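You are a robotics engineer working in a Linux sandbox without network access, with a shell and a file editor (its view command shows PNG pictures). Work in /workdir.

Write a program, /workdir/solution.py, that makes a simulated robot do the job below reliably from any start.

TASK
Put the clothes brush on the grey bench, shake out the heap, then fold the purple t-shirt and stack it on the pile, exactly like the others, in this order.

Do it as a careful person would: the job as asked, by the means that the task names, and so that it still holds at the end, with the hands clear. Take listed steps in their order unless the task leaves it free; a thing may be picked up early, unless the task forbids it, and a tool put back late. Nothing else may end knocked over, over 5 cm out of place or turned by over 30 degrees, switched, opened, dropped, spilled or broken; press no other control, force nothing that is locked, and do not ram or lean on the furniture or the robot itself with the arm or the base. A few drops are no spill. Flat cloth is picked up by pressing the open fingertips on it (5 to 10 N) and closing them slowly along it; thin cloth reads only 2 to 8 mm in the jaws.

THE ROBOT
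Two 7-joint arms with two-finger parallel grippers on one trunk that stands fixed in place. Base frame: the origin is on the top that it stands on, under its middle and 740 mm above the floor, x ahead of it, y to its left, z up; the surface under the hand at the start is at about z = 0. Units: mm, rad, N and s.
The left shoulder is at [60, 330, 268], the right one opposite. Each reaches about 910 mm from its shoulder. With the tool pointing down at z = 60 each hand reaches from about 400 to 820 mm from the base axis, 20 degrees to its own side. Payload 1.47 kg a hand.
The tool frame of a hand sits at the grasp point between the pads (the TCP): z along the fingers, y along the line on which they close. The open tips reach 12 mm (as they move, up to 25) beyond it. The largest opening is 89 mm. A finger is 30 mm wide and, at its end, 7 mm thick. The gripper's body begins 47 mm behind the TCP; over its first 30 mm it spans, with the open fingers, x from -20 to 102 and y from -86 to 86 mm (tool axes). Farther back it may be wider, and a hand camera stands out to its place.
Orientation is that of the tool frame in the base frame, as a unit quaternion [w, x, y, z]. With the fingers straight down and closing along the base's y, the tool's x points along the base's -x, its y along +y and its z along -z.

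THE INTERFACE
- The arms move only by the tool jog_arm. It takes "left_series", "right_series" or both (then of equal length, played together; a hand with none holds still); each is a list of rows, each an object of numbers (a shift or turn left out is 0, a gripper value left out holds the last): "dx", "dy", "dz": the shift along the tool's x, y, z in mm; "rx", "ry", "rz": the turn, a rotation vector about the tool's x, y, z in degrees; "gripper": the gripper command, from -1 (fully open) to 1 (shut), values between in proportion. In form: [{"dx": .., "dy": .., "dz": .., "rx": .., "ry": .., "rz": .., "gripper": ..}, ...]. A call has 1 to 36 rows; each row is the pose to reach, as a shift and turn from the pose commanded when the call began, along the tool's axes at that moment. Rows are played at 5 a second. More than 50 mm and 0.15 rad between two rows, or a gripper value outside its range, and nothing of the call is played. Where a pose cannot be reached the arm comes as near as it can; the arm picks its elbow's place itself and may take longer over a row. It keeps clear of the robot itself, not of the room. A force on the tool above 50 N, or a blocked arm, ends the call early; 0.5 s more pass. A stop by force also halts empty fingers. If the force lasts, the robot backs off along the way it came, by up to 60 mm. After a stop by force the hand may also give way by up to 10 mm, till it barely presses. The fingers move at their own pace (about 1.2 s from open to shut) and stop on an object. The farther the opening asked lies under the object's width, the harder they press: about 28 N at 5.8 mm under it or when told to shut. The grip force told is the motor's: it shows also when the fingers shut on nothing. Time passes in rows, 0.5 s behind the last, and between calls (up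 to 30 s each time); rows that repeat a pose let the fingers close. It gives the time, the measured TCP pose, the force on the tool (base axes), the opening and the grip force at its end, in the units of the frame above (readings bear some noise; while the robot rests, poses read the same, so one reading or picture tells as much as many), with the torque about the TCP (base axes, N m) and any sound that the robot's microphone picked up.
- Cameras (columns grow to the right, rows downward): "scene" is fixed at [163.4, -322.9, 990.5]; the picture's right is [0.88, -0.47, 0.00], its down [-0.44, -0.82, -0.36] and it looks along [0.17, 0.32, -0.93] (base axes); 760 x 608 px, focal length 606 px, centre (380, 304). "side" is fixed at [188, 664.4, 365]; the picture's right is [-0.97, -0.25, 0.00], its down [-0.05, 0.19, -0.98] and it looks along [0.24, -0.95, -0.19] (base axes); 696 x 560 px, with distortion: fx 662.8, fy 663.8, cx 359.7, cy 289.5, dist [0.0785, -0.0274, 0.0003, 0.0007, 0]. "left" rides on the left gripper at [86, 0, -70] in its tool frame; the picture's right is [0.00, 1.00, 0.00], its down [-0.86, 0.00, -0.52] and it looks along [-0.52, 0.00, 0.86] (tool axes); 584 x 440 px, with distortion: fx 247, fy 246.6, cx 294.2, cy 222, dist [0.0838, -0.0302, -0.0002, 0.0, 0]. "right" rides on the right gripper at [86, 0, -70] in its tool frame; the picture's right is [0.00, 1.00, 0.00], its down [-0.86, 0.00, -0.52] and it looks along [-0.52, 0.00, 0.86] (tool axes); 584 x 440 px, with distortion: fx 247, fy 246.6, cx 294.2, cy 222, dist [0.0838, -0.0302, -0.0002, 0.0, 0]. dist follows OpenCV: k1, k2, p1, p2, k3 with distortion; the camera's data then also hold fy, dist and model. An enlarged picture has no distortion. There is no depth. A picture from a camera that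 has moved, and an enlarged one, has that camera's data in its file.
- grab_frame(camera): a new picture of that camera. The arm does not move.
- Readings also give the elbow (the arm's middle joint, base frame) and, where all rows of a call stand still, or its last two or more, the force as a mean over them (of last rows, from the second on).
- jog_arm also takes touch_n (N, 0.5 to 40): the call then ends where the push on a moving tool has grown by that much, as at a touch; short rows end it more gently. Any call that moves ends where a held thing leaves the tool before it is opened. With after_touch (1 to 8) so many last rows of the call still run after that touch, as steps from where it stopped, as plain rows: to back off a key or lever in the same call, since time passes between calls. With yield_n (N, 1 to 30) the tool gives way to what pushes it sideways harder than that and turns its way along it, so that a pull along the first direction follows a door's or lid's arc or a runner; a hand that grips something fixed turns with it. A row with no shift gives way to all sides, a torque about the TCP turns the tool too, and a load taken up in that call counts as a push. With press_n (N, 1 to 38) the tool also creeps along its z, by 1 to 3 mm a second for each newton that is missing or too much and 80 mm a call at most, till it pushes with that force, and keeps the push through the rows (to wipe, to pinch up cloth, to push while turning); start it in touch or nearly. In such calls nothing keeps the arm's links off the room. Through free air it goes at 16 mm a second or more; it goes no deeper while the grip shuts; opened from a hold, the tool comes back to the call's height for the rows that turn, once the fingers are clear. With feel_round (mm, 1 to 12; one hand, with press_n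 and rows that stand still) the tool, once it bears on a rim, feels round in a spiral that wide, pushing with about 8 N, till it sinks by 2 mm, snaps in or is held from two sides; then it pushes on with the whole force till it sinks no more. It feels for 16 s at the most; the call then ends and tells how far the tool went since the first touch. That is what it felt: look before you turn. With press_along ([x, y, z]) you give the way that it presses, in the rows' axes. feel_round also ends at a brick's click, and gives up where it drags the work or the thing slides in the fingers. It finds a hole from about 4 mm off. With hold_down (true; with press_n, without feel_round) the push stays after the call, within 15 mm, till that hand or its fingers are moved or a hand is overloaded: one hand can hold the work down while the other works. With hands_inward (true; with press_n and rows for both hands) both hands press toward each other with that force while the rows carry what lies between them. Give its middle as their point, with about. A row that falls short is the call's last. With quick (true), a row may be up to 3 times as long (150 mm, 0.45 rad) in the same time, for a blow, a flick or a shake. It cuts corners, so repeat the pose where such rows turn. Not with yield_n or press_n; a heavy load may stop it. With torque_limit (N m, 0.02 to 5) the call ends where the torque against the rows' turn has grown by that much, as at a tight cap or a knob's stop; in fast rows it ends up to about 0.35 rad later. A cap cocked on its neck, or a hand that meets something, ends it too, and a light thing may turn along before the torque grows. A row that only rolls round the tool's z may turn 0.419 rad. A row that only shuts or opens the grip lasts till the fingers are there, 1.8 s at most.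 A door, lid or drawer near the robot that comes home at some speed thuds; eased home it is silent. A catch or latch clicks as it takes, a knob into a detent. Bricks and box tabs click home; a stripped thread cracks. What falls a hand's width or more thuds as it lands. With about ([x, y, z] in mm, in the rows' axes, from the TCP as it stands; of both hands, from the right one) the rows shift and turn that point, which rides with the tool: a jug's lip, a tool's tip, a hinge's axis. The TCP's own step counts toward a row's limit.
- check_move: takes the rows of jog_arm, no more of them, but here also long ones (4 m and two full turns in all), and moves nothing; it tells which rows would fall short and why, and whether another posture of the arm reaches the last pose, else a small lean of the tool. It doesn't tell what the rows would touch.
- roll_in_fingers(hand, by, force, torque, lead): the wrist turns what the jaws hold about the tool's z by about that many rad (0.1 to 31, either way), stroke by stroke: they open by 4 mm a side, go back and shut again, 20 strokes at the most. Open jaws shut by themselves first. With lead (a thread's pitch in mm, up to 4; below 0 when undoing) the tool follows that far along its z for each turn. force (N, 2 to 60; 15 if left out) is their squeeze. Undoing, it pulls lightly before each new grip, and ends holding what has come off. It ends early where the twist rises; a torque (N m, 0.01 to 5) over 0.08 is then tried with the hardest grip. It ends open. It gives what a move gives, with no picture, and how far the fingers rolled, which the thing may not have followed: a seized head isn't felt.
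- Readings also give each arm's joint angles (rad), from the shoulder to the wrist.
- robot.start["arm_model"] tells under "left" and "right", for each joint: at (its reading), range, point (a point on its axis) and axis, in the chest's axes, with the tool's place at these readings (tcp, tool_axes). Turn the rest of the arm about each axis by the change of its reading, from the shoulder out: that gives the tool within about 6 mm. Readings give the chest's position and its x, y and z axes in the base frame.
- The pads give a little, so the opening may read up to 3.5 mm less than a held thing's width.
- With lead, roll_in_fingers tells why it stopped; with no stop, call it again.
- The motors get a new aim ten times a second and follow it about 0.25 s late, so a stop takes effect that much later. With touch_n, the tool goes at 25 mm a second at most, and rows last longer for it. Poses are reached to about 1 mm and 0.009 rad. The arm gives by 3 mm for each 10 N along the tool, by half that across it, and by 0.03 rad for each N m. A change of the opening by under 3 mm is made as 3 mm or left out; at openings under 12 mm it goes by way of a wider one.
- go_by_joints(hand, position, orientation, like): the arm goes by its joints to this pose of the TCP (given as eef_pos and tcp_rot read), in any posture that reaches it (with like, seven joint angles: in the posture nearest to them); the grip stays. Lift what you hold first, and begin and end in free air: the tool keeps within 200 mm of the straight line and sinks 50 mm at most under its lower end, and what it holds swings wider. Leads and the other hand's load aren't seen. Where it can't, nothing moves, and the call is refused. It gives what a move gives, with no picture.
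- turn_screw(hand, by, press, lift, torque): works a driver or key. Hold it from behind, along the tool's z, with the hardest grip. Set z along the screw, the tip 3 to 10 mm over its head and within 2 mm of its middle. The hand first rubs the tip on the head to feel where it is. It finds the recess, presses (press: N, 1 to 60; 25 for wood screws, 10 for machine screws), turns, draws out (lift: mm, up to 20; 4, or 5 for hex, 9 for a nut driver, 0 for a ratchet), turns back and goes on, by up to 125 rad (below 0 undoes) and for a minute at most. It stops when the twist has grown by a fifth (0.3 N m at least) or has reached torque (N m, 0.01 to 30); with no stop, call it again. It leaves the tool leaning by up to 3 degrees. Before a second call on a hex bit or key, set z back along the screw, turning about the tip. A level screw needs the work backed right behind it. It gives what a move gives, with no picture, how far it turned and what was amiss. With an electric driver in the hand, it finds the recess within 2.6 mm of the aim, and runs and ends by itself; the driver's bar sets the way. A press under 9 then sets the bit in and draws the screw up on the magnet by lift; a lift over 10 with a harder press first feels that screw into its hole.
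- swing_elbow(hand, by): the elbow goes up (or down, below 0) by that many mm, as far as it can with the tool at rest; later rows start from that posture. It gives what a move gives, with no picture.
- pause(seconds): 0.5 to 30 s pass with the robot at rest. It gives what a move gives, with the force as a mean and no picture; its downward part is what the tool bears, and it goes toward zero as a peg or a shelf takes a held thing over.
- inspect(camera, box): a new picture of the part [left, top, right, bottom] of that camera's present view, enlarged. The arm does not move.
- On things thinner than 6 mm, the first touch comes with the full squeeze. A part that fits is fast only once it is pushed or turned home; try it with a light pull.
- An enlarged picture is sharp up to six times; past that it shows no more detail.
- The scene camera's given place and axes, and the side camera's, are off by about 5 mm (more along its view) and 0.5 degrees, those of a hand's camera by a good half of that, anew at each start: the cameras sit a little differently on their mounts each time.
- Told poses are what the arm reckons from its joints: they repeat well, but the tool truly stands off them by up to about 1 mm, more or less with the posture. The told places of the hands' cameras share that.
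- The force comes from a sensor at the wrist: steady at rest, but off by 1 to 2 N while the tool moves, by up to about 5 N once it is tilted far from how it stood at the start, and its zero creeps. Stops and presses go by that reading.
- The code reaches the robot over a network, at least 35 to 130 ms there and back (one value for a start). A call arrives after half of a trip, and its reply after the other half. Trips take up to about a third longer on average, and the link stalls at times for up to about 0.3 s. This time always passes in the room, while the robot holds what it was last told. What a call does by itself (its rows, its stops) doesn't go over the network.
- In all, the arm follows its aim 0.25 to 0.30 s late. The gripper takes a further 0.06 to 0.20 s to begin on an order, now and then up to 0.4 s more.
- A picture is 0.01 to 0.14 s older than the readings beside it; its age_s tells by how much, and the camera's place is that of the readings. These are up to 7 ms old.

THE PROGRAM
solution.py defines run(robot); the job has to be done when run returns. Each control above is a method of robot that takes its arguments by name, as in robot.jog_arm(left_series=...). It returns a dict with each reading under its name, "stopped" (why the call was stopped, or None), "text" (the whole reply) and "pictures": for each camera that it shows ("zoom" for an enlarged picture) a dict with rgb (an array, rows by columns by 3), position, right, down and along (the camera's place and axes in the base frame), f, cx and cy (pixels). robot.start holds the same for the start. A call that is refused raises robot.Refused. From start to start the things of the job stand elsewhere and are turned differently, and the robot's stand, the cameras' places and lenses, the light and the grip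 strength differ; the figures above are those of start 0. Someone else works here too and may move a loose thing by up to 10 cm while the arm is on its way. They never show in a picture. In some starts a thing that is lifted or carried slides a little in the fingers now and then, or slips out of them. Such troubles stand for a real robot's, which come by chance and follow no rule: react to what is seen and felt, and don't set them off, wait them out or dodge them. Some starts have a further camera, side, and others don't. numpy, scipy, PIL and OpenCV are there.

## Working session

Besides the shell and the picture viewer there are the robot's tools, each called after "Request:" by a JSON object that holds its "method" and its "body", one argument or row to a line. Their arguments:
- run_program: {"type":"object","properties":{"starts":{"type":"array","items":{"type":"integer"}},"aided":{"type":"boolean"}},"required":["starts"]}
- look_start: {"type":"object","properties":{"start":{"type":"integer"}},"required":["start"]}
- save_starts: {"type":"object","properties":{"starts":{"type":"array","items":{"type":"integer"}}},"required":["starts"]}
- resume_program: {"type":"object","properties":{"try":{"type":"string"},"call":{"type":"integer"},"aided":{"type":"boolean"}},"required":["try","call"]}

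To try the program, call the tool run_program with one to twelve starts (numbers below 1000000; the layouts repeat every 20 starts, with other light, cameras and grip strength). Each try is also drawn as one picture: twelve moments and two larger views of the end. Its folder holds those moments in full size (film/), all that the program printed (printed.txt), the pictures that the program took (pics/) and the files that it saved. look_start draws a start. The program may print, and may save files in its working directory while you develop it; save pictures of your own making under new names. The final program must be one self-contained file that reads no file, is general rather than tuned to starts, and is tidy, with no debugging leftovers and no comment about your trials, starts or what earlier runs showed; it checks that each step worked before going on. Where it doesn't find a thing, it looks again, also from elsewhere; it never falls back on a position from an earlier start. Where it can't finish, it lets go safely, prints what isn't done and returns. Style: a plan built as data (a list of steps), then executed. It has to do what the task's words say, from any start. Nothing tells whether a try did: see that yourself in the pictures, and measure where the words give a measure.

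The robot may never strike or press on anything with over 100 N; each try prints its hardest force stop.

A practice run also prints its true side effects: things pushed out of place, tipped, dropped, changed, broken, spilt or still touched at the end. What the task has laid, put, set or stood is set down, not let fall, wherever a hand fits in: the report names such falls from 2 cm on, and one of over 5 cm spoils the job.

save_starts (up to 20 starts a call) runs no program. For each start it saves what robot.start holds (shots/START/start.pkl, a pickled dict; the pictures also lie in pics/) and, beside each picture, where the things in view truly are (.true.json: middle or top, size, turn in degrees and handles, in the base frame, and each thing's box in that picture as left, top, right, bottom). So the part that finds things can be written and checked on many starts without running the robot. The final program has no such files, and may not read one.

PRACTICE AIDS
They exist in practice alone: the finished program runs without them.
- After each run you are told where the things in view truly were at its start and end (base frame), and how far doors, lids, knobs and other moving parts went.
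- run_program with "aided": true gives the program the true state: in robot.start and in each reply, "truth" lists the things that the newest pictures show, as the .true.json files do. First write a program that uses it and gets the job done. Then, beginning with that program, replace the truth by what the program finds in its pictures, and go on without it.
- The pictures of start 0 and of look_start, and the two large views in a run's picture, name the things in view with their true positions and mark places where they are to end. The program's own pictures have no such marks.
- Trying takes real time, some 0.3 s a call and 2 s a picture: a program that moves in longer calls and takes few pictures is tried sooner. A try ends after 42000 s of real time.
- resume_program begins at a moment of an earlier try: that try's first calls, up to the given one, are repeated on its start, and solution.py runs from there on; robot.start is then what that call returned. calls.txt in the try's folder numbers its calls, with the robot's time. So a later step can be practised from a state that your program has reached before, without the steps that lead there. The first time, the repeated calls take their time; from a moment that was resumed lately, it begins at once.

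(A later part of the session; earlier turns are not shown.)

```bash
cd /workdir; cat dev/p1.py
```

```text
"""Put the clothes brush on the bench, shake out the purple t-shirt, fold it and stack it on the pile.

All lengths are mm and all angles degrees, in the robot's base frame.
"""
import contextlib
import itertools
import math
import re
from dataclasses import dataclass

import cv2
import numpy as np
from scipy.spatial import cKDTree
from scipy.spatial.transform import Rotation, Slerp


class Trouble(Exception):
    """A step did not work."""


# ---------------------------------------------------------------- plane geometry

def direction(angle):
    return np.stack([np.cos(np.radians(angle)), np.sin(np.radians(angle))], axis=-1)


def bearing(vector):
    vector = np.asarray(vector)
    return np.degrees(np.arctan2(vector[..., 1], vector[..., 0]))


def length(vector):
    return np.linalg.norm(vector, axis=-1)


def wrap(angle, about=0.0, period=360.0):
    return about + (angle - about + period / 2) % period - period / 2


def turned(points, angle):
    c, s = direction(angle)
    return np.asarray(points) @ np.array([[c, s], [-s, c]])


@dataclass
class Box:
    """A rectangle seen from above; size[0] is measured along its angle."""
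    middle: np.ndarray
    size: tuple
    angle: float

    def at(self, along, across=0.0):
        return self.middle + turned([along, across], self.angle)

    def local(self, points):
        return turned(np.asarray(points) - self.middle, -self.angle)

    def corners(self):
        return np.array([self.at(a * self.size[0] / 2, b * self.size[1] / 2)
                         for a, b in ((1, 1), (1, -1), (-1, -1), (-1, 1))])

    def distance(self, points):
        """How far points lie outside the rectangle; below zero inside it."""
        beyond = np.abs(self.local(points)) - np.array(self.size) / 2
        return length(np.maximum(beyond, 0)) + np.minimum(beyond.max(axis=-1), 0)


# ---------------------------------------------------------------- the arms and the room
# A pose is [x, y, z, heading, lean, tilt, slant, opening] of the point between the fingertips. The
# heading is the side on which the hand camera stands, so the jaws close across it. The lean tips the
# fingers away from the shoulder, which lengthens the reach and draws the camera back from the wall.
# The tilt tips them toward the heading. The slant tips them to its left, and so lowers the right one.

HANDS = ("left", "right")
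SIDE = {"left": 1, "right": -1}
SHOULDER = {hand: np.array([60.0, 330.0 * SIDE[hand], 268.0]) for hand in HANDS}
FOOT_RADIUS, FOOT_HEIGHT = 72.0, 330.0
TIP = 22.0                      # fingertips beyond the TCP
FINGER = 7.0                    # thick, at its end
FINGER_REACH = ([15, 30, 45, 60, 75, 89], [24.7, 24.6, 23.1, 20.6, 16.9, 12.0])     # opening, tips beyond the TCP
WIDE_OPEN = 89.0
UPRIGHT = {"tilt": 0, "slant": 0}
WRIST_BACK, WRIST_IN, WRIST_REACH = 269.0, 76.0, (185.0, 632.0)
UPPER_ARM, FOREARM, ELBOW_ROOM = 298.0, 351.0, 140.0
ROLL_RANGE = 150.0              # heading to either side of the arm's own direction
HULL = np.array([               # balls around the hand: tool x, y, z from the fingertips, and radius
    [0, 0, -20, 18], [0, 58, -85, 30], [0, -58, -85, 30], [92, 0, -95, 36], [0, 0, -160, 52], [0, 0, -285, 62]])
FINGERS_DOWN = Rotation.from_euler("x", 180, degrees=True)
BENCH_SIZE = (780.0, 1380.0)
SHELF_DEPTH, SHELF_HEIGHT = 315.0, 690.0
FAST, STEADY, SLOW = 110.0, 48.0, 25.0      # mm a row
JAW_STEP = 11.0                 # mm of opening a row


def outward(hand, position):
    return bearing(np.asarray(position)[..., :2] - SHOULDER[hand][:2])


def orientation(hand, poses):
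    out = outward(hand, poses)
    angles = np.stack([out, -poses[..., 4], poses[..., 3] - out], axis=-1)
    return Rotation.from_euler("ZYZ", angles, degrees=True) * FINGERS_DOWN * tipped(poses[..., 5:7])


def tipped(tilt_and_slant):
    return Rotation.from_euler("XY", np.asarray(tilt_and_slant)[..., ::-1], degrees=True)


def heading_along(hand, position, axis):
    """Of the two headings along an axis, the one that rolls the wrist less."""
    return float(wrap(axis, outward(hand, position) + 10, 180))


@dataclass
class Room:
    """The edges of the bench. Walls stand behind it and to its right, and a shelf hangs over it."""
    near: float
    back: float
    right: float
    left: float

    def beyond(self, places):
        """How far places lie off the bench."""
        x, y = places[..., 0], places[..., 1]
        return np.maximum.reduce([self.near - x, x - self.back, self.right - y, y - self.left])

    def leeway(self, hand):
        """How far an elbow may stray to the side."""
        return min(150, SHOULDER[hand][1] - self.right - 135)

    def margins(self, hand, poses):
        """What is left of the arm's reach and of its distance from the room: as it folds up, and as it stretches out."""
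        turns = orientation(hand, poses)
        flange = poses[:, :3] - SHOULDER[hand] - turns.apply([0, 0, WRIST_BACK])
        fingers, out = turns.apply([0, 0, 1]), flange[:, :2] / length(flange[:, :2])[:, None]
        ahead = length(flange[:, :2]) + WRIST_IN * fingers[:, 2]
        up = flange[:, 2] - WRIST_IN * (fingers[:, :2] * out).sum(axis=1)
        stretch = np.hypot(ahead, up)
        bend = np.arccos(np.clip((stretch ** 2 + UPPER_ARM ** 2 - FOREARM ** 2) / (2 * stretch * UPPER_ARM), -1, 1))
        elbow_y = SHOULDER[hand][1] + UPPER_ARM * np.cos(np.arctan2(up, ahead) + bend) * out[:, 1]
        x, y, z = (poses[:, :3, None] + turns.as_matrix() @ HULL[:, :3].T).transpose(1, 0, 2)
        shelf = np.maximum(self.back - SHELF_DEPTH - x, SHELF_HEIGHT - z)
        other_foot = np.sqrt((x - SHOULDER[hand][0]) ** 2 + (y + SHOULDER[hand][1]) ** 2 + np.maximum(z - FOOT_HEIGHT, 0) ** 2)
        clear = np.minimum.reduce([self.back - 8 - x, y - self.right - 8, shelf, other_foot - FOOT_RADIUS]) - HULL[:, 3]
        return (np.minimum(stretch - WRIST_REACH[0], elbow_y - self.right - ELBOW_ROOM),
                np.minimum(WRIST_REACH[1] - stretch, clear.min(axis=1)))

    def lean(self, hand, poses):
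        """For each pose the lean nearest to its own that fits, and the margin there."""
        poses = np.atleast_2d(np.asarray(poses, float))
        changes = np.array(sorted(range(-30, 91, 2), key=abs), float)
        trial = np.repeat(poses, len(changes), axis=0)
        trial[:, 4] = np.clip(trial[:, 4] + np.tile(changes, len(poses)), -20, 90)
        folding, stretching = (margin.reshape(len(poses), -1) for margin in self.margins(hand, trial))
        margin = np.minimum(folding, stretching)
        margin[np.outer(np.where(folding[:, 0] < 0, 1, -1), changes) > 0] = -math.inf
        best = np.arange(len(poses)), np.argmax(np.minimum(margin, 0), axis=1)
        return trial[:, 4].reshape(margin.shape)[best], margin[best]

    def strain(self, hand, place, heading, z=5.0):
        """How awkward it is to set both fingertips down at a place; infinite where they can't be."""
        lean, margin = (value[0] for value in self.lean(hand, [*place, z, heading, 0, 0, 0]))
        roll = wrap(heading - outward(hand, place))
        slant = abs(lean * math.sin(math.radians(roll)))
        crowded = length(place) < 130 or min(length(place - SHOULDER[other][:2]) for other in HANDS) < 160
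        if margin < 0 or crowded or lean > 44 or slant > 9 or abs(roll) > ROLL_RANGE:
            return math.inf
        return abs(lean) + 2 * slant


def round_the_shoulder(hand, poses):
    """A straight run of poses, bent outward where it cuts close to the arm's own shoulder."""
    offsets = poses[:, :2] - SHOULDER[hand][:2]
    radii = length(offsets)
    least = np.minimum(np.linspace(radii[0], radii[-1], len(poses)), 330)
    poses[:, :2] += offsets * np.maximum(least / radii - 1, 0)[:, None]
    return poses


def changed(values, names, change):
    """A copy of a vector with the named entries of a waypoint put in."""
    values = values.copy()
    for name, index in names.items():
        if name in change:
            values[index] = change[name]
    return values


class Linkage:
    """An arm's joints. The robot follows the tool with the least change of them, so the elbow creeps sideways."""

    def __init__(self, hand, start):
        model = start["arm_model"][hand]
        self.hand, self.zero, self.axes = hand, np.array(model["at"]), np.array(model["axis"])
        self.points = np.array([*model["point"], model["tcp"]]) + [0, 0, SHOULDER[hand][2]]
        self.tool = Rotation.from_matrix(np.transpose(model["tool_axes"])).as_matrix()

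    def forward(self, angles):
        """A point of each joint and the TCP, the joints' axes, and the tool's axes."""
        turns = list(itertools.accumulate(Rotation.from_rotvec(self.axes * (angles - self.zero)[:, None]).as_matrix(), np.matmul))
        links = np.einsum("nij,nj->ni", turns, np.diff(self.points, axis=0))
        return np.cumsum([self.points[0], *links], axis=0), np.einsum("nij,nj->ni", turns, self.axes), turns[-1] @ self.tool

    def follow(self, angles, position, turn, steps=4, free=True):
        for _ in range(steps):
            points, axes, tool = self.forward(angles)
            error = [*(position - points[-1]) / 300, *Rotation.from_matrix(turn.as_matrix() @ tool.T).as_rotvec()]
            rates = np.vstack([np.cross(axes, points[-1] - points[:-1]).T / 300, axes.T]) * free
            step = rates.T @ np.linalg.solve(rates @ rates.T + 1e-3 * np.eye(6), error)
            angles = angles + step / max(1, np.abs(step).max() / 0.2)
        return angles

    def upright(self, position, turn):
        """The posture for a pose of the TCP with the elbow up and the wrist in the middle of its range."""
        out, side = outward(self.hand, position - turn.apply([0, 0, 247])), SIDE[self.hand]
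        roll = wrap(bearing(turn.apply([0, 1, 0])) + 90 - out)
        guess = np.array([-side * math.radians(out), -0.2, 0, 1.9, 0, 1.4, side * math.radians(roll)])
        return self.follow(guess, position, turn, steps=30, free=np.arange(7) != 2)

    def drift(self, angles):
        """How far the elbow stands aside of the arm's direction and the shoulder is turned off it; and the forearm's least y."""
        points, axes, tool = self.forward(np.asarray(angles))
        out = outward(self.hand, points[-1] - 247 * tool[:, 2])
        return (abs((points[3] - SHOULDER[self.hand])[:2] @ direction(out + 90)),
                abs(math.degrees(angles[0]) + SIDE[self.hand] * out), points[3, 1] - 55 * abs(axes[3, 1]) - 50)


class Arms:
    """Moves the hands through waypoints. A waypoint is a dict of the values that change."""
    POSE = {"place": slice(0, 2), "z": 2, "heading": 3, "lean": 4, "tilt": 5, "slant": 6, "opening": 7}
    BAR = {"place": slice(0, 2), "z": slice(2, 4), "angle": 4, "width": 5, "slant": 6, "opening": 7}

    def __init__(self, robot):
        self.robot = robot
        self.now = robot.start
        self.linkages = {hand: Linkage(hand, robot.start) for hand in HANDS}
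        self.room = None
        self.opening = dict.fromkeys(HANDS, WIDE_OPEN)
        self.tilt_and_slant = dict.fromkeys(HANDS, (0.0, 0.0))
        self.holding = set()

    def tcp(self, hand):
        w, x, y, z = self.now[hand + "_tcp_rot"]
        return np.array(self.now[hand + "_eef_pos"], float), Rotation.from_quat([x, y, z, w])

    def gap(self, hand):
        return self.now[hand + "_finger_gap"]

    def pose(self, hand):
        position, turn = self.tcp(hand)
        tip = position + turn.apply([0, 0, TIP])
        turn = turn * tipped(self.tilt_and_slant[hand]).inv()
        fingers, out = turn.apply([0, 0, 1]), outward(hand, tip)
        lean = math.degrees(math.atan2(fingers[:2] @ direction(out), -fingers[2]))
        upright = Rotation.from_euler("YZ", [lean, -out], degrees=True) * turn
        heading = out + bearing(upright.apply([1, 0, 0]))
        return np.array([*tip, heading, lean, *self.tilt_and_slant[hand], self.opening[hand]])

    def bar(self):
        """Both hands as the ends of a bar: middle, both heights, angle from right to left, width, slant, opening."""
        left, right = self.pose("left"), self.pose("right")
        span = left[:3] - right[:3]
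        return np.array([*(left[:2] + right[:2]) / 2, left[2], right[2], wrap(bearing(span), 90), length(span), *left[6:]])

    def unwind(self, hand, position, turn):
        self.now = self.robot.go_by_joints(hand=hand, position=position.tolist(), orientation=np.roll(turn.as_quat(), 1).tolist(),
                                           like=self.linkages[hand].upright(position, turn).tolist())

    def wound(self, hand, angles, position, turn):
        """Above 1 where the elbow has crept too far, and the hand is in free air to set that right."""
        aside, off, least_y = self.linkages[hand].drift(angles)
        in_free_air = position[2] > 120 and turn.apply([0, 0, 1])[2] < -0.72
        return in_free_air * max(aside / self.room.leeway(hand) / 0.5, off / 55, (self.room.right + 75 - least_y) / 35)

    def keep_elbow_up(self, hand):
        """Else the elbow would meet the wall or the other arm in the end."""
        position, turn = self.tcp(hand)
        with contextlib.suppress(self.robot.Refused):
            if self.linkages[hand].drift(self.now[hand + "_joint angles"])[0] > 85 and hand in self.holding:
                self.now = self.robot.swing_elbow(hand=hand, by=200)
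            if self.wound(hand, self.now[hand + "_joint angles"], position, turn) > (1.3 if hand == "left" and len(self.holding) == 2 else 0.85):
                self.unwind(hand, position, turn)

    def move(self, paths, speed=FAST, **options):
        """Play a list of waypoints for each hand named in paths."""
        here = {hand: self.pose(hand) for hand in paths}
        legs = []
        for step in itertools.zip_longest(*paths.values(), fillvalue={}):
            goal = {hand: changed(here[hand], self.POSE, {"lean": 0, **change}) for hand, change in zip(paths, step)}
            for hand, pose in goal.items():
                pose[3] = wrap(pose[3], outward(hand, pose))
            legs.append(({hand: round_the_shoulder(hand, np.linspace(here[hand], goal[hand], 24)) for hand in paths},
                         min(change.get("speed", speed) for change in step)))
            here = goal
        return self.play(legs, **options)

    def carry(self, path, speed=STEADY, **options):
        """Play waypoints of the bar between the hands; the hands turn with it."""
        first = here = self.bar()
        start = {hand: self.pose(hand) for hand in HANDS}
        legs = []
        for change in path:
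            goal = changed(here, self.BAR, change)
            bars = np.linspace(here, goal, 24)
            level = np.sqrt(np.maximum(bars[:, 5] ** 2 - (bars[:, 2] - bars[:, 3]) ** 2, 1))
            half = direction(bars[:, 4]) * level[:, None] / 2
            leg = {}
            for index, hand in enumerate(HANDS):
                place = bars[:, :2] + SIDE[hand] * half
                heading = start[hand][3] + bars[:, 4] - first[4]
                out = outward(hand, place - WRIST_BACK * np.sin(np.radians(bars[:, 6:7])) * direction(heading + 90))
                lean_and_tilt = np.linspace([0, 0] if legs else start[hand][4:6], 0, len(bars))
                leg[hand] = np.column_stack([place, bars[:, 2 + index], np.clip(heading, out - ROLL_RANGE, out + ROLL_RANGE),
                                             lean_and_tilt, bars[:, 6:]])
            legs.append((leg, change.get("speed", speed)))
            here = goal
        return self.play(legs, **options)

    def rows(self, legs):
        """Cut legs, each a dense run of poses with a speed, into rows of TCP position, turn and opening."""
        last = {hand: (*self.tcp(hand), self.opening[hand]) for hand in legs[0][0]}
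        rows = []
        for leg, speed in legs:
            tracks, cost = {}, 1e-4
            for hand, poses in leg.items():
                poses = poses.copy()
                poses[:, 4] = self.room.lean(hand, poses)[0]
                turns = Rotation.concatenate([last[hand][1], orientation(hand, poses[1:])])
                positions = np.vstack([last[hand][0], poses[1:, :3] - turns[1:].apply([0, 0, TIP])])
                swing = (turns[:-1].inv() * turns[1:]).magnitude() / (0.3 if speed > STEADY else 0.135)
                cost = np.maximum(cost, np.maximum(length(np.diff(positions, axis=0)) / speed, swing))
                tracks[hand] = positions, turns, last[hand][2], poses[-1, 7]
            spent = np.concatenate([[0], np.cumsum(cost)])
            count = math.ceil(max(spent[-1], *(abs(goal - start) / JAW_STEP - 0.5 for *_, start, goal in tracks.values())))
            for number, mark in enumerate(np.linspace(0, spent[-1], count + 1)[1:], 1):
                for hand, (positions, turns, start, goal) in tracks.items():
                    done = JAW_STEP * (number + 0.5) >= abs(goal - start)
                    last[hand] = (np.array([np.interp(mark, spent, axis) for axis in positions.T]), Slerp(spent, turns)(mark),
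                                  goal if done else start + math.copysign(JAW_STEP * (number + 0.2), goal - start))
                rows.append(dict(last))
        return rows

    def send(self, rows, options):
        series = {}
        for hand in rows[0]:
            origin, turn = self.tcp(hand)
            series[hand + "_series"] = [
                dict(zip(("dx", "dy", "dz", "rx", "ry", "rz", "gripper"),
                         map(float, [*turn.inv().apply(position - origin), *(turn.inv() * goal).as_rotvec(degrees=True),
                                     1 - 2 * opening / WIDE_OPEN])))
                for position, goal, opening in (row[hand] for row in rows)]
        self.now = self.robot.jog_arm(**series, **options)

    def play(self, legs, **options):
        """Run the legs and check the outcome. Returns whether a wanted touch ended them early."""
        rows = self.rows(legs)
        if max(speed for _, speed in legs) > STEADY:
            options["quick"] = True
        for hand, (_, _, opening) in rows[-1].items():
            self.opening[hand], self.tilt_and_slant[hand] = opening, legs[-1][0][hand][-1, 5:7]
            if opening > 0:
                self.holding.discard(hand)
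        stalls = 0
        while stalls < 6:
            count, before = self.one_call(rows), len(rows)
            self.send(rows[:count], options)
            why = self.now["stopped"]
            if any(self.gap(hand) < 0.8 for hand in self.holding):
                raise Trouble("what was held slipped out of the fingers")
            if why and "left the tool" not in why:
                if "touch_n" in options:
                    return True
                raise Trouble(f"the arm was stopped: {why}")
            if "press_n" in options:
                return False
            rows = self.left_over(rows, count, bool(why))
            stalls += len(rows) == before
            for hand in legs[0][0]:
                self.keep_elbow_up(hand)
            if not rows:
                return False
        raise Trouble("a hand does not get to its place")

    def one_call(self, rows):
        """How many rows can be played before an elbow has to be seen to."""
        angles = {hand: np.array(self.now[hand + "_joint angles"]) for hand in rows[0]}
        limits = {hand: max(1, self.wound(hand, angles[hand], *self.tcp(hand)) + 0.5) for hand in rows[0]}
        for count, row in enumerate(rows[:36], 1):
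            for hand, (position, turn, _) in row.items():
                angles[hand] = self.linkages[hand].follow(angles[hand], position, turn)
                if count > 1 and self.wound(hand, angles[hand], position, turn) > limits[hand]:
                    return count
        return count

    def left_over(self, rows, count, stopped):
        """The rows still to be played after a call. If one fell short, those after it are shifted by as much."""
        offsets = np.array([[self.tcp(hand)[0] - row[hand][0] for hand in row] for row in rows[:count]])
        away = length(offsets).max(axis=1)
        short = [int(re.findall(r"\d+", note)[0]) for name, note in self.now.items() if "out of reach" in name]
        if stopped:
            return rows[int(np.argmin(away)):]
        if not short:
            return rows[count - 1:] if len(rows) > count else []
        index = min(short) - 1
        shifts = dict(zip(rows[0], offsets[index]))
        twists = {hand: self.tcp(hand)[1] * turn.inv() for hand, (_, turn, _) in rows[index].items()}
        if away[index] > 40 or max(twist.magnitude() for twist in twists.values()) > 0.25:
            raise Trouble("a hand does not get to its place")
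        return [{hand: (position + shifts[hand], twists[hand] * turn, opening) for hand, (position, turn, opening) in row.items()}
                for row in rows[index + 1:]]
```

```bash
cd /workdir; cp solution.py /tmp/clean_solution.py; printf 'def run(robot):\n    print("time check")\n' > solution.py
```

```text
(no output)
```

Request:
{"method": "resume_program", "body": {
  "try": "032_start121",
  "call": 1
}}

```text
start 121: the program ran to its end; ended at 4 s after 0 calls; force stops 0; side effects: none; picture: runs/034_start121/film.png
truly, at the start (base frame, mm): clothes brush middle [396.0, -383.0, 59.0], turned -11.0 degrees; grey bench top [345.0, -253.0, 0.0], turned -90.0 degrees; purple t-shirt middle [353.0, -65.0, 44.0], its own corners (two of the hem, then the upper outer ends) [[447.0, -58.0, 3.0], [343.0, -84.0, 2.0], [434.0, 59.0, 12.0], [422.0, -125.0, 1.0]], the middle of its top edge [244.0, -34.0, 4.0], 12% lying open; laundry tray middle [401.0, 203.0, 25.0], turned 177.0 degrees; folded pink t-shirt middle [409.0, -484.0, 34.0], turned -94.0 degrees; folded grey t-shirt middle [426.0, -486.0, 14.0], turned -97.0 degrees; shirt board middle [416.0, -480.0, 3.0], turned -95.0 degrees
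truly, at the end (base frame, mm): clothes brush middle [396.0, -383.0, 59.0], turned -11.0 degrees; grey bench top [345.0, -253.0, 0.0], turned -90.0 degrees; purple t-shirt middle [353.0, -65.0, 44.0], its own corners (two of the hem, then the upper outer ends) [[447.0, -58.0, 3.0], [343.0, -84.0, 2.0], [434.0, 59.0, 12.0], [422.0, -125.0, 1.0]], the middle of its top edge [244.0, -34.0, 4.0], 12% lying open; laundry tray middle [401.0, 203.0, 25.0], turned 177.0 degrees; folded pink t-shirt middle [409.0, -484.0, 34.0], turned -94.0 degrees; folded grey t-shirt middle [426.0, -486.0, 14.0], turned -97.0 degrees; shirt board middle [416.0, -480.0, 3.0], turned -95.0 degrees
time check
```

```bash
cd /workdir; cp /tmp/clean_solution.py solution.py; wc solution.py
```

```text
 1663 10861 92244 solution.py
```

```bash
cd /workdir; cat dev/p2.py; cat dev/dbg.py
```

```text
# ---------------------------------------------------------------- seeing
# The hand cameras' pictures are laid onto a level plane: row and column of that map are x and y.

CELL = 2.5
MAP_ORIGIN = np.array([-200.0, -1100.0])
MAP = np.stack(np.meshgrid(np.arange(MAP_ORIGIN[0], 850, CELL), np.arange(MAP_ORIGIN[1], 950, CELL), indexing="ij"), -1)
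COLOURS = {                     # log(red / green) and log(blue / green), less those of the bench
    "bench": (0.01, -0.01), "shirt": (0.13, 0.48), "pile": (0.39, 0.22), "tray": (-0.38, 0.29),
    "board": (0.24, -0.39), "brush": (0.36, -0.32), "rag": (0.75, -1.05)}
OPEN_FINGER = np.array([        # one finger and half the gripper in a picture, in focal lengths from its middle
    [0.55, 0.14], [0.37, 0.14], [0.32, 0.40], [0.48, 0.74], [0.0, 0.74], [0.0, 1.0], [1.3, 1.0], [1.25, 0.84], [0.93, 0.55]])
SHUT_FINGER = np.array([[0.0, 0.03], [0.14, 0.03], [0.3, 0.5], [0.75, 0.8], [0.8, 1.0], [0.0, 1.0]])


def disc(diameter):
    size = 2 * round(diameter / CELL / 2) + 1
    return cv2.getStructuringElement(cv2.MORPH_ELLIPSE, (size, size))


def opened(mask, diameter):
    return cv2.morphologyEx(mask.astype(np.uint8), cv2.MORPH_OPEN, disc(diameter)) > 0


def closed(mask, diameter):
    return cv2.morphologyEx(mask.astype(np.uint8), cv2.MORPH_CLOSE, disc(diameter)) > 0


def grown(mask, by):
    return cv2.dilate(mask.astype(np.uint8), disc(2 * by)) > 0


def area(mask):
    return np.count_nonzero(mask) * CELL ** 2


def to_cells(points):
    """Places as the (column, row) pairs that OpenCV draws with."""
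    return np.round((np.asarray(points) - MAP_ORIGIN) / CELL)[..., ::-1].astype(np.int32)


def value_at(layer, points):
    cells = np.clip(to_cells(points), 0, [layer.shape[1] - 1, layer.shape[0] - 1])
    return layer[cells[..., 1], cells[..., 0]]


def filled(outline):
    return cv2.fillPoly(np.zeros(MAP.shape[:2], np.uint8), [to_cells(outline)], 1) > 0


def outlines(mask):
    """The outer outlines of a mask's patches, the largest first."""
    found, _ = cv2.findContours(mask.astype(np.uint8), cv2.RETR_EXTERNAL, cv2.CHAIN_APPROX_NONE)
    return [MAP_ORIGIN + CELL * line[:, 0, ::-1] for line in sorted(found, key=cv2.contourArea, reverse=True)]


def box_round(points, near_angle=None):
    """The rectangle that fits an outline best, along its longer side or the side nearest a given angle."""
    def spread(angle):
        local = turned(points, -angle)
        low, high = np.percentile(local, [4, 96], axis=0)
        return np.minimum(np.abs(np.minimum(local - low, high - local).min(axis=1)), 12).mean(), angle, low, high
    _, angle, low, high = min((spread(angle) for angle in np.arange(-45, 45, 0.5)), key=lambda fit: fit[0])
    middle, size = turned((low + high) / 2, angle), high - low
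    crosswise = size[1] > size[0] if near_angle is None else abs(wrap(angle - near_angle, 0, 180)) > 45
    if crosswise:
        angle, size = angle + 90, size[::-1]
    return Box(middle, tuple(size), wrap(angle, near_angle or 0.0, 180))


def project(picture, points):
    """The pixels of points in a picture, and their place in focal lengths from its middle."""
    offset = (points - picture["position"]).astype(np.float32)
    depth = np.maximum(offset @ np.float32(picture["along"]), 1)
    x, y = offset @ np.float32(picture["right"]) / depth, offset @ np.float32(picture["down"]) / depth
    k1, k2 = picture.get("dist", (0, 0))[:2]
    square = np.minimum(x * x + y * y, 2.6)
    scale = 1 + k1 * square + k2 * square * square
    return (np.float32(picture["cx"] + picture["f"] * scale * x),
            np.float32(picture["cy"] + picture.get("fy", picture["f"]) * scale * y))


class View:
    """Hand camera pictures seen from above, as if everything lay at one height, or at those of a map.

    The top of a heap seems to lie beside it; carve keeps only what all pictures show as shirt.
    """

    def __init__(self, pictures, z, room, carve=False, fingers_open=True):
        self.room = room
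        on_bench = room.beyond(MAP) < 0 if room else True
        points = np.dstack([MAP, np.full(MAP.shape[:2], z)])
        layers, weights = [], []
        for picture in pictures:
            u, v = project(picture, points)
            colour = np.log(cv2.GaussianBlur(picture["rgb"].astype(np.float32), (0, 0), 0.7) + 2)
            layer = cv2.remap(colour, u, v, cv2.INTER_LINEAR)
            free = cv2.remap(self.unmasked(picture, fingers_open), u, v, cv2.INTER_NEAREST) > 0
            free &= ~self.behind(picture.get("links", ()), np.asarray(picture["position"]), np.min(z))
            weight = free / length(points - picture["position"])
            layers.append(layer - self.bench_colour(layer[weight * on_bench > 0.8 * np.max(weight * on_bench)]))
            blue = layers[-1][..., 2] - layers[-1][..., 1]
            weights.append(weight * np.where(carve & (np.abs(blue) < 0.12), 10, 1))
        best = np.argmax(weights, axis=0)
        colour = np.take_along_axis(np.array(layers), best[None, :, :, None], axis=0)[0]
        self.seen = np.max(weights, axis=0) > 0
        self.light = colour[..., 1]
        self.tint = colour[..., [0, 2]] - colour[..., [1]]
        self.kind = np.argmin([self.unlike(np.float32(tint)) for tint in COLOURS.values()], axis=0)

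    def unlike(self, tint):
        """The distance from a colour, which a camera may show somewhat paler or stronger."""
        strength = np.clip(self.tint @ tint / (tint @ tint), 0.8, 1.3)
        return length(self.tint - strength[..., None] * tint)

    @staticmethod
    def unmasked(picture, fingers_open):
        free = np.ones(picture["rgb"].shape[:2], np.uint8)
        for side in (1, -1):
            corners = (OPEN_FINGER if fingers_open else SHUT_FINGER) * [side, 1] * picture["f"] + [picture["cx"], picture["cy"]]
            cv2.fillPoly(free, [corners.astype(np.int32)], 0)
        return free

    @staticmethod
    def behind(links, eye, z):
        """Where the arms' links, given as points along them, hide the plane."""
        hidden = np.zeros(MAP.shape[:2], np.uint8)
        for point in links:
            if point[2] < eye[2] - 60:
                scale = (eye[2] - z) / (eye[2] - point[2])
                centre = eye[:2] + scale * (point[:2] - eye[:2])
                cv2.circle(hidden, to_cells(centre).tolist(), round(55 * scale / CELL), 1, -1)
        return hidden > 0

    @staticmethod
    def bench_colour(samples):
        """The bench is the commonest grey among the brighter samples."""
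        samples = samples[samples[:, 1] > np.percentile(samples[:, 1], 25)][::5]
        tint = samples[:, [0, 2]] - samples[:, [1]]
        grey = np.array([0.02, -0.08])
        for radius in (0.22, 0.14, 0.08):
            distance = length(tint - grey)
            near = distance <= max(radius, np.percentile(distance, 3))
            grey = np.median(tint[near], axis=0)
        return np.median(samples[near, 1]) + np.float32([grey[0], 0, grey[1]])

    def mask(self, colour):
        """Where a colour is seen, on the bench or over one of its open edges."""
        walled = (MAP[..., 0] > self.room.back + 15) | (MAP[..., 1] < self.room.right)
        return self.seen & (self.kind == list(COLOURS).index(colour)) & ~walled & (self.room.beyond(MAP) < 100)


def find_room(view):
    """The bench ends in a dark seam at the back wall, and in a change of colour at either side."""
    x, y = MAP[:, 0, 0], MAP[0, :, 1]
    ahead = np.abs(y) < 330
    rows = np.nonzero((x > 560) & (view.seen[:, ahead].mean(axis=1) > 0.7))[0]
    back = x[rows[np.argmin([np.median(view.light[row, ahead & view.seen[row]]) for row in rows])]] - 10
    band = (x > back - 260) & (x < back - 40)
    layers = cv2.GaussianBlur(np.dstack([view.light, view.tint]), (0, 0), 1.5)
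    slope = (np.gradient(layers, axis=1) * ~grown(~view.seen, 12)[..., None])[band].mean(axis=0)
    edge = length(slope) * (np.abs(y - 20) > 250)
    trials = np.arange(-400, 250, CELL)
    score = sum(np.interp(trials + side * BENCH_SIZE[1] / 2, y, edge, 0, 0) for side in (1, -1))
    middle = trials[np.argmax(score)]
    return Room(back - BENCH_SIZE[0], back, middle - BENCH_SIZE[1] / 2, middle + BENCH_SIZE[1] / 2)


def find_box(view, colour, size, tolerance):
    """The patch of a colour whose rectangle is most like the given size, or None."""
    mask = opened(closed(view.mask(colour), 8), min(28, size[1] / 2))
    boxes = []
    for line in outlines(mask)[:4]:
        if len(line) * CELL > size[0]:
            boxes.append(box_round(line[~value_at(grown(~view.seen, 6), line)] if len(line) > 200 else line))
    best = min(boxes, key=lambda box: np.abs(np.subtract(box.size, size)).max(), default=None)
    return best if best and np.abs(np.subtract(best.size, size)).max() < tolerance else None


def patch_middle(view, colour, otherwise):
    patches = outlines(opened(view.mask(colour), 20))
    return (patches[0].min(axis=0) + patches[0].max(axis=0)) / 2 if patches else otherwise


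import time as _time, functools as _ft, traceback as _tb, builtins as _bi
DBG = dict(mock=None, limit=None, job=None, n=0, hours=3.3)
_run = run
class _Limit(BaseException): pass
def _fmt(v):
    if isinstance(v, np.ndarray): return str(v.round(1).tolist())
    if isinstance(v, (float, np.floating)): return f'{v:.1f}'
    if isinstance(v, dict): return '{' + ', '.join(f'{k}: {_fmt(x)}' for k, x in v.items()) + '}'
    if isinstance(v, (list, tuple)): return '(' + ', '.join(map(_fmt, v)) + ')'
    if isinstance(v, Box): return f'Box{_fmt((v.middle, v.size, v.angle))}'
    if isinstance(v, (str, int, bool, type(None), np.integer, np.bool_)): return str(v)
    return type(v).__name__
def log(*a): _bi.print(f"{DBG['job'].arms.now['clock']:6.1f}", *map(_fmt, a), file=DBG['log'], flush=True)
def _after(cls, name, fn):
    old = getattr(cls, name)
    @_ft.wraps(old)
    def new(self, *a, **k):
        r = old(self, *a, **k)
        try: fn(self, r, *a, **k)
        except Exception: log('dbg error', _tb.format_exc())
        return r
    setattr(cls, name, new)
def _image(shirt):
    v = shirt.view
    im = np.clip(np.exp(np.dstack([v.light + v.tint[..., 1], v.light, v.light + v.tint[..., 0]])) * 190 * v.seen[..., None], 0, 255).astype('u1')
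    for c in to_cells(shirt.edge): im[c[1], c[0]] = (0, 255, 255)
    return im
def _save(im, tag):
    r = DBG['job'].room; a, b = to_cells([r.near + 60, r.left - 1120]), to_cells([r.back + 20, r.left + 40]); a = np.maximum(a, 0)
    im = np.ascontiguousarray(im[a[1]:b[1], a[0]:b[0]][::-1, ::-1]); DBG['n'] += 1
    cv2.putText(im, f"{DBG['n']} {DBG['job'].arms.now['clock']:.0f}s {tag}", (3, 14), 0, .45, (0, 255, 0)); cv2.imwrite(f"d{DBG['n']:02d}.png", im)
def _shirt(self, r, *a, **k):
    DBG['shirt'] = self; _save(_image(self), f'area {area(self.mask) / 1000:.0f} hid {self.hidden:.0f}')
def _fit(self, r, *a, **k):
    f = self.fit; im = _image(f.shirt)
    for part, c in ((f.main, (0, 255, 0)), (f.flap, (255, 200, 0))):
        for p in to_cells(part.place(SEAM)[f.flat(part) > 0]): im[p[1], p[0]] = c
    cv2.polylines(im, [to_cells(f.hold.ends)], False, (0, 0, 255))
    for p in to_cells(f.shirt.printed()): im[p[1], p[0]] = (255, 255, 255)
    spots = f.spots()
    for s in spots.values(): cv2.circle(im, to_cells(s[0]).tolist(), 4, (0, 128, 255))
    DBG['n'] -= 1; _save(im, f'fit {f.score:.0f} up {f.face_up()} hid {f.shirt.hidden:.0f}')
    log('FIT', DBG['n'], f.score, 'held', f.held, 'up', f.face_up(), 'ends', f.fold_ends(), list(spots))
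    if m := DBG['mock']:
        log('   true held', DBG.get('held'))
def _send(self, r, rows, options):
    n = self.now; DBG['calls'] = DBG.get('calls', 0) + 1
    log('  jog', len(rows), options, n['stopped'] or '', *[f"| {h[0]} {self.pose(h)[:5].round().astype(int).tolist()} gap {self.gap(h)} g{n[h + '_grip_force']} F{n[h + '_force']} e{np.round(n[h + '_elbow']).astype(int).tolist()} q{_fmt(np.array(n[h + '_joint angles'])[[0, 1, 2, 4, 6]])}" for h in rows[0]])
    if 'short' in n['text'] or ('press_n' not in options and not n['stopped'] and any(length(self.tcp(h)[0] - rows[-1][h][0]) > 5 for h in rows[-1])):
        log('   TEXT', [self.tcp(h)[0] - rows[-1][h][0] for h in rows[-1]], {k: v for k, v in n.items() if not k.startswith(('left_', 'right_', 'chest', 'pict', 'text', 'truth'))}, n['text'][:520].replace('\n', ' / '), *[n[h + '_joint angles'].__repr__() for h in HANDS])
    if (m := DBG['mock']) and all(m.att.values()): DBG['held'] = np.array([m.c.U[m.att[h][0]].mean(0)[::-1] for h in HANDS])
    if DBG['limit'](): raise _Limit
_after(Shirt, '__init__', _shirt); _after(Job, 'see_fit', _fit); _after(Arms, 'send', _send)
_draw = Job.draw
def _draw_along(self, place, side, way):
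    u = direction(self.pile.angle + 10 * side); place = place - 8 * u
    self.hover("right", place, self.pile.angle + 90 + 10 * side, 30)
    self.arms.move({"right": [{"z": PILE_HEIGHT + 15}]}, speed=STEADY)
    self.arms.move({"right": [*[{}] * 6, {"opening": 0}, {}]}, speed=STEADY, press_n=6)
    z = self.arms.pose("right")[2]
    self.arms.move({"right": [{"z": z + 6}, {"place": place + (way - 3) * u}, {}, {"opening": 30, "place": place + (way + 9) * u}, {}, {"z": HOVER, "speed": STEADY}]}, speed=12)
def _draw_stroke(self, place, side, way):
    u = direction(self.pile.angle + 10 * side); place = place - 15 * u
    self.hover("right", place, self.pile.angle + SHOULDER_SLOPE * side, 40)
    self.arms.move({"right": [{"z": PILE_HEIGHT + 15}]}, speed=STEADY)
    self.arms.move({"right": [*[{}] * 13, {"place": place + (way + 2) * u}, {}]}, speed=8, press_n=5)
    self.arms.move({"right": [{"z": HOVER}]}, speed=STEADY)
def _draw_any(self, place, side, way):
    k = DBG['draw'] = DBG.get('draw', int(abs(self.pile.middle[1]) * 1000)) + 1
    f = (_draw, _draw_along, _draw, _draw_stroke)[k % 4]
    if f is _draw_along and self.room.strain("right", place, heading_along("right", place, self.pile.angle + 90 + 10 * side), z=50) == math.inf: f = _draw
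    log('DRAW', f.__name__, self.pile.local(place), side, way); f(self, place, side, way)
Job.draw = _draw_any
def _trace(name):
    old = getattr(Job, name)
    @_ft.wraps(old)
    def new(self, *a, **k):
        log('>', name, a, k or '')
        r = old(self, *a, **k)
        if r is not None: log('<', name, r)
        return r
    setattr(Job, name, new)
for _n in 'find grasp free_place pinch scoop lay shake_and_trail stretch lay_toward lay_away best_pair second_fold check_shape note_hold carry_tray see_collar within_sides skim hover stroke see_shoulders touch_down take_off_pile'.split():
    if hasattr(Job, _n): _trace(_n)
def _step(step):
    old = step.action
    def new(job):
        DBG['job'] = job; DBG['step'] = step.name; log('=====', step.name, f"real {(_time.time() - DBG['t0']) / 60:.0f} min")
        if DBG['mock']: DBG['mock'].tag = step.name
        if step.name == DBG.get('until'): raise _Limit
        try: return old(job)
        except Exception as e: log('!!!!!', step.name, repr(e), '' if isinstance(e, Trouble) else _tb.format_exc()); raise
    step.action = new
for _s in PLAN: _step(_s)
def _shot(job, tag):
    if DBG['mock']: return
    DBG['s'] = DBG.get('s', 0) + 1; ims = []
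    for cam in ('scene', 'side'):
        if cam in job.robot.start['pictures']: ims.append(cv2.resize(job.robot.grab_frame(camera=cam)['pictures'][cam]['rgb'][..., ::-1], (700, 560)))
    im = np.hstack(ims); cv2.putText(im, f"s{DBG['s']} {job.arms.now['clock']:.0f}s {tag}", (3, 550), 0, .9, (0, 255, 0), 2); cv2.imwrite(f"s{DBG['s']:02d}.jpg", im); log('SHOT', DBG['s'], tag)
for _n in ('shake_and_trail', 'stretch', 'see_shirt', 'see_packet', 'scoop', 'see_collar'): _after(Job, _n, lambda self, r, *a, _n=_n, **k: _shot(self, _n))
_after(Arms, 'unwind', lambda self, r, hand, *a: log('UNWIND', hand, self.now[hand + '_joint angles']))
_carry = Arms.carry
def _truth(self, r, *a, **k):
    for t in DBG.get('truth') or []:
        if 'purple' in t['name']:
            loc = lambda P: self.pile.local(np.array(P)[..., :2]).round() if self.stacked else np.array(P)[..., :2]
            log('TRUE', {k: (loc(v) if k in ('corners', 'own_corners', 'neck', 'centre') else v) for k, v in t.items() if k not in ('name', 'box')})
        if 'pink' in t['name'] and self.stacked: log('TRUE pink', self.pile.local(t['centre'][:2]), t['yaw'] + 90 - self.pile.angle)
_pic = Job.picture
def _pic2(self, hand):
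    grab = self.robot.grab_frame
    class R:
        def grab_frame(_, **k): r = grab(**k); DBG['truth'] = r.get('truth'); return r
    robot, self.robot = self.robot, R()
    try: DBG['pic'] = _pic(self, hand); return DBG['pic']
    finally: self.robot = robot
Job.picture = _pic2
for _n in ('see_shirt', 'see_packet'): _after(Job, _n, _truth)
def _onpile(job, r, ims=[]):
    p = DBG['pic']; t = np.linspace(240, -240, 400); A, B = np.meshgrid(t, t, indexing='ij'); P = job.pile.middle + turned(np.dstack([A, B]), job.pile.angle)
    im = cv2.remap(p['rgb'], *project(p, np.dstack([P, np.full_like(A, 58)])), cv2.INTER_CUBIC).astype('f4'); im = np.clip(im * 215 / np.percentile(im, 97), 0, 255).astype('u1')[..., ::-1].copy()
    cv2.rectangle(im, (82, 49), (318, 351), (0, 255, 0), 1); ims.append(im); cv2.imwrite('seq.png', np.hstack(ims))
_after(Job, 'see_shoulders', _onpile)
def run(robot):
    DBG.update(log=open('log.txt', 'w'), n=0, t0=_time.time())
    if not DBG['mock']: DBG['limit'] = lambda: _time.time() - DBG['t0'] > DBG['hours'] * 3600 or DBG['job'].arms.now['clock'] > DBG.get('clock', 1e9)
    try: _run(robot)
    except _Limit: print('limit')
```

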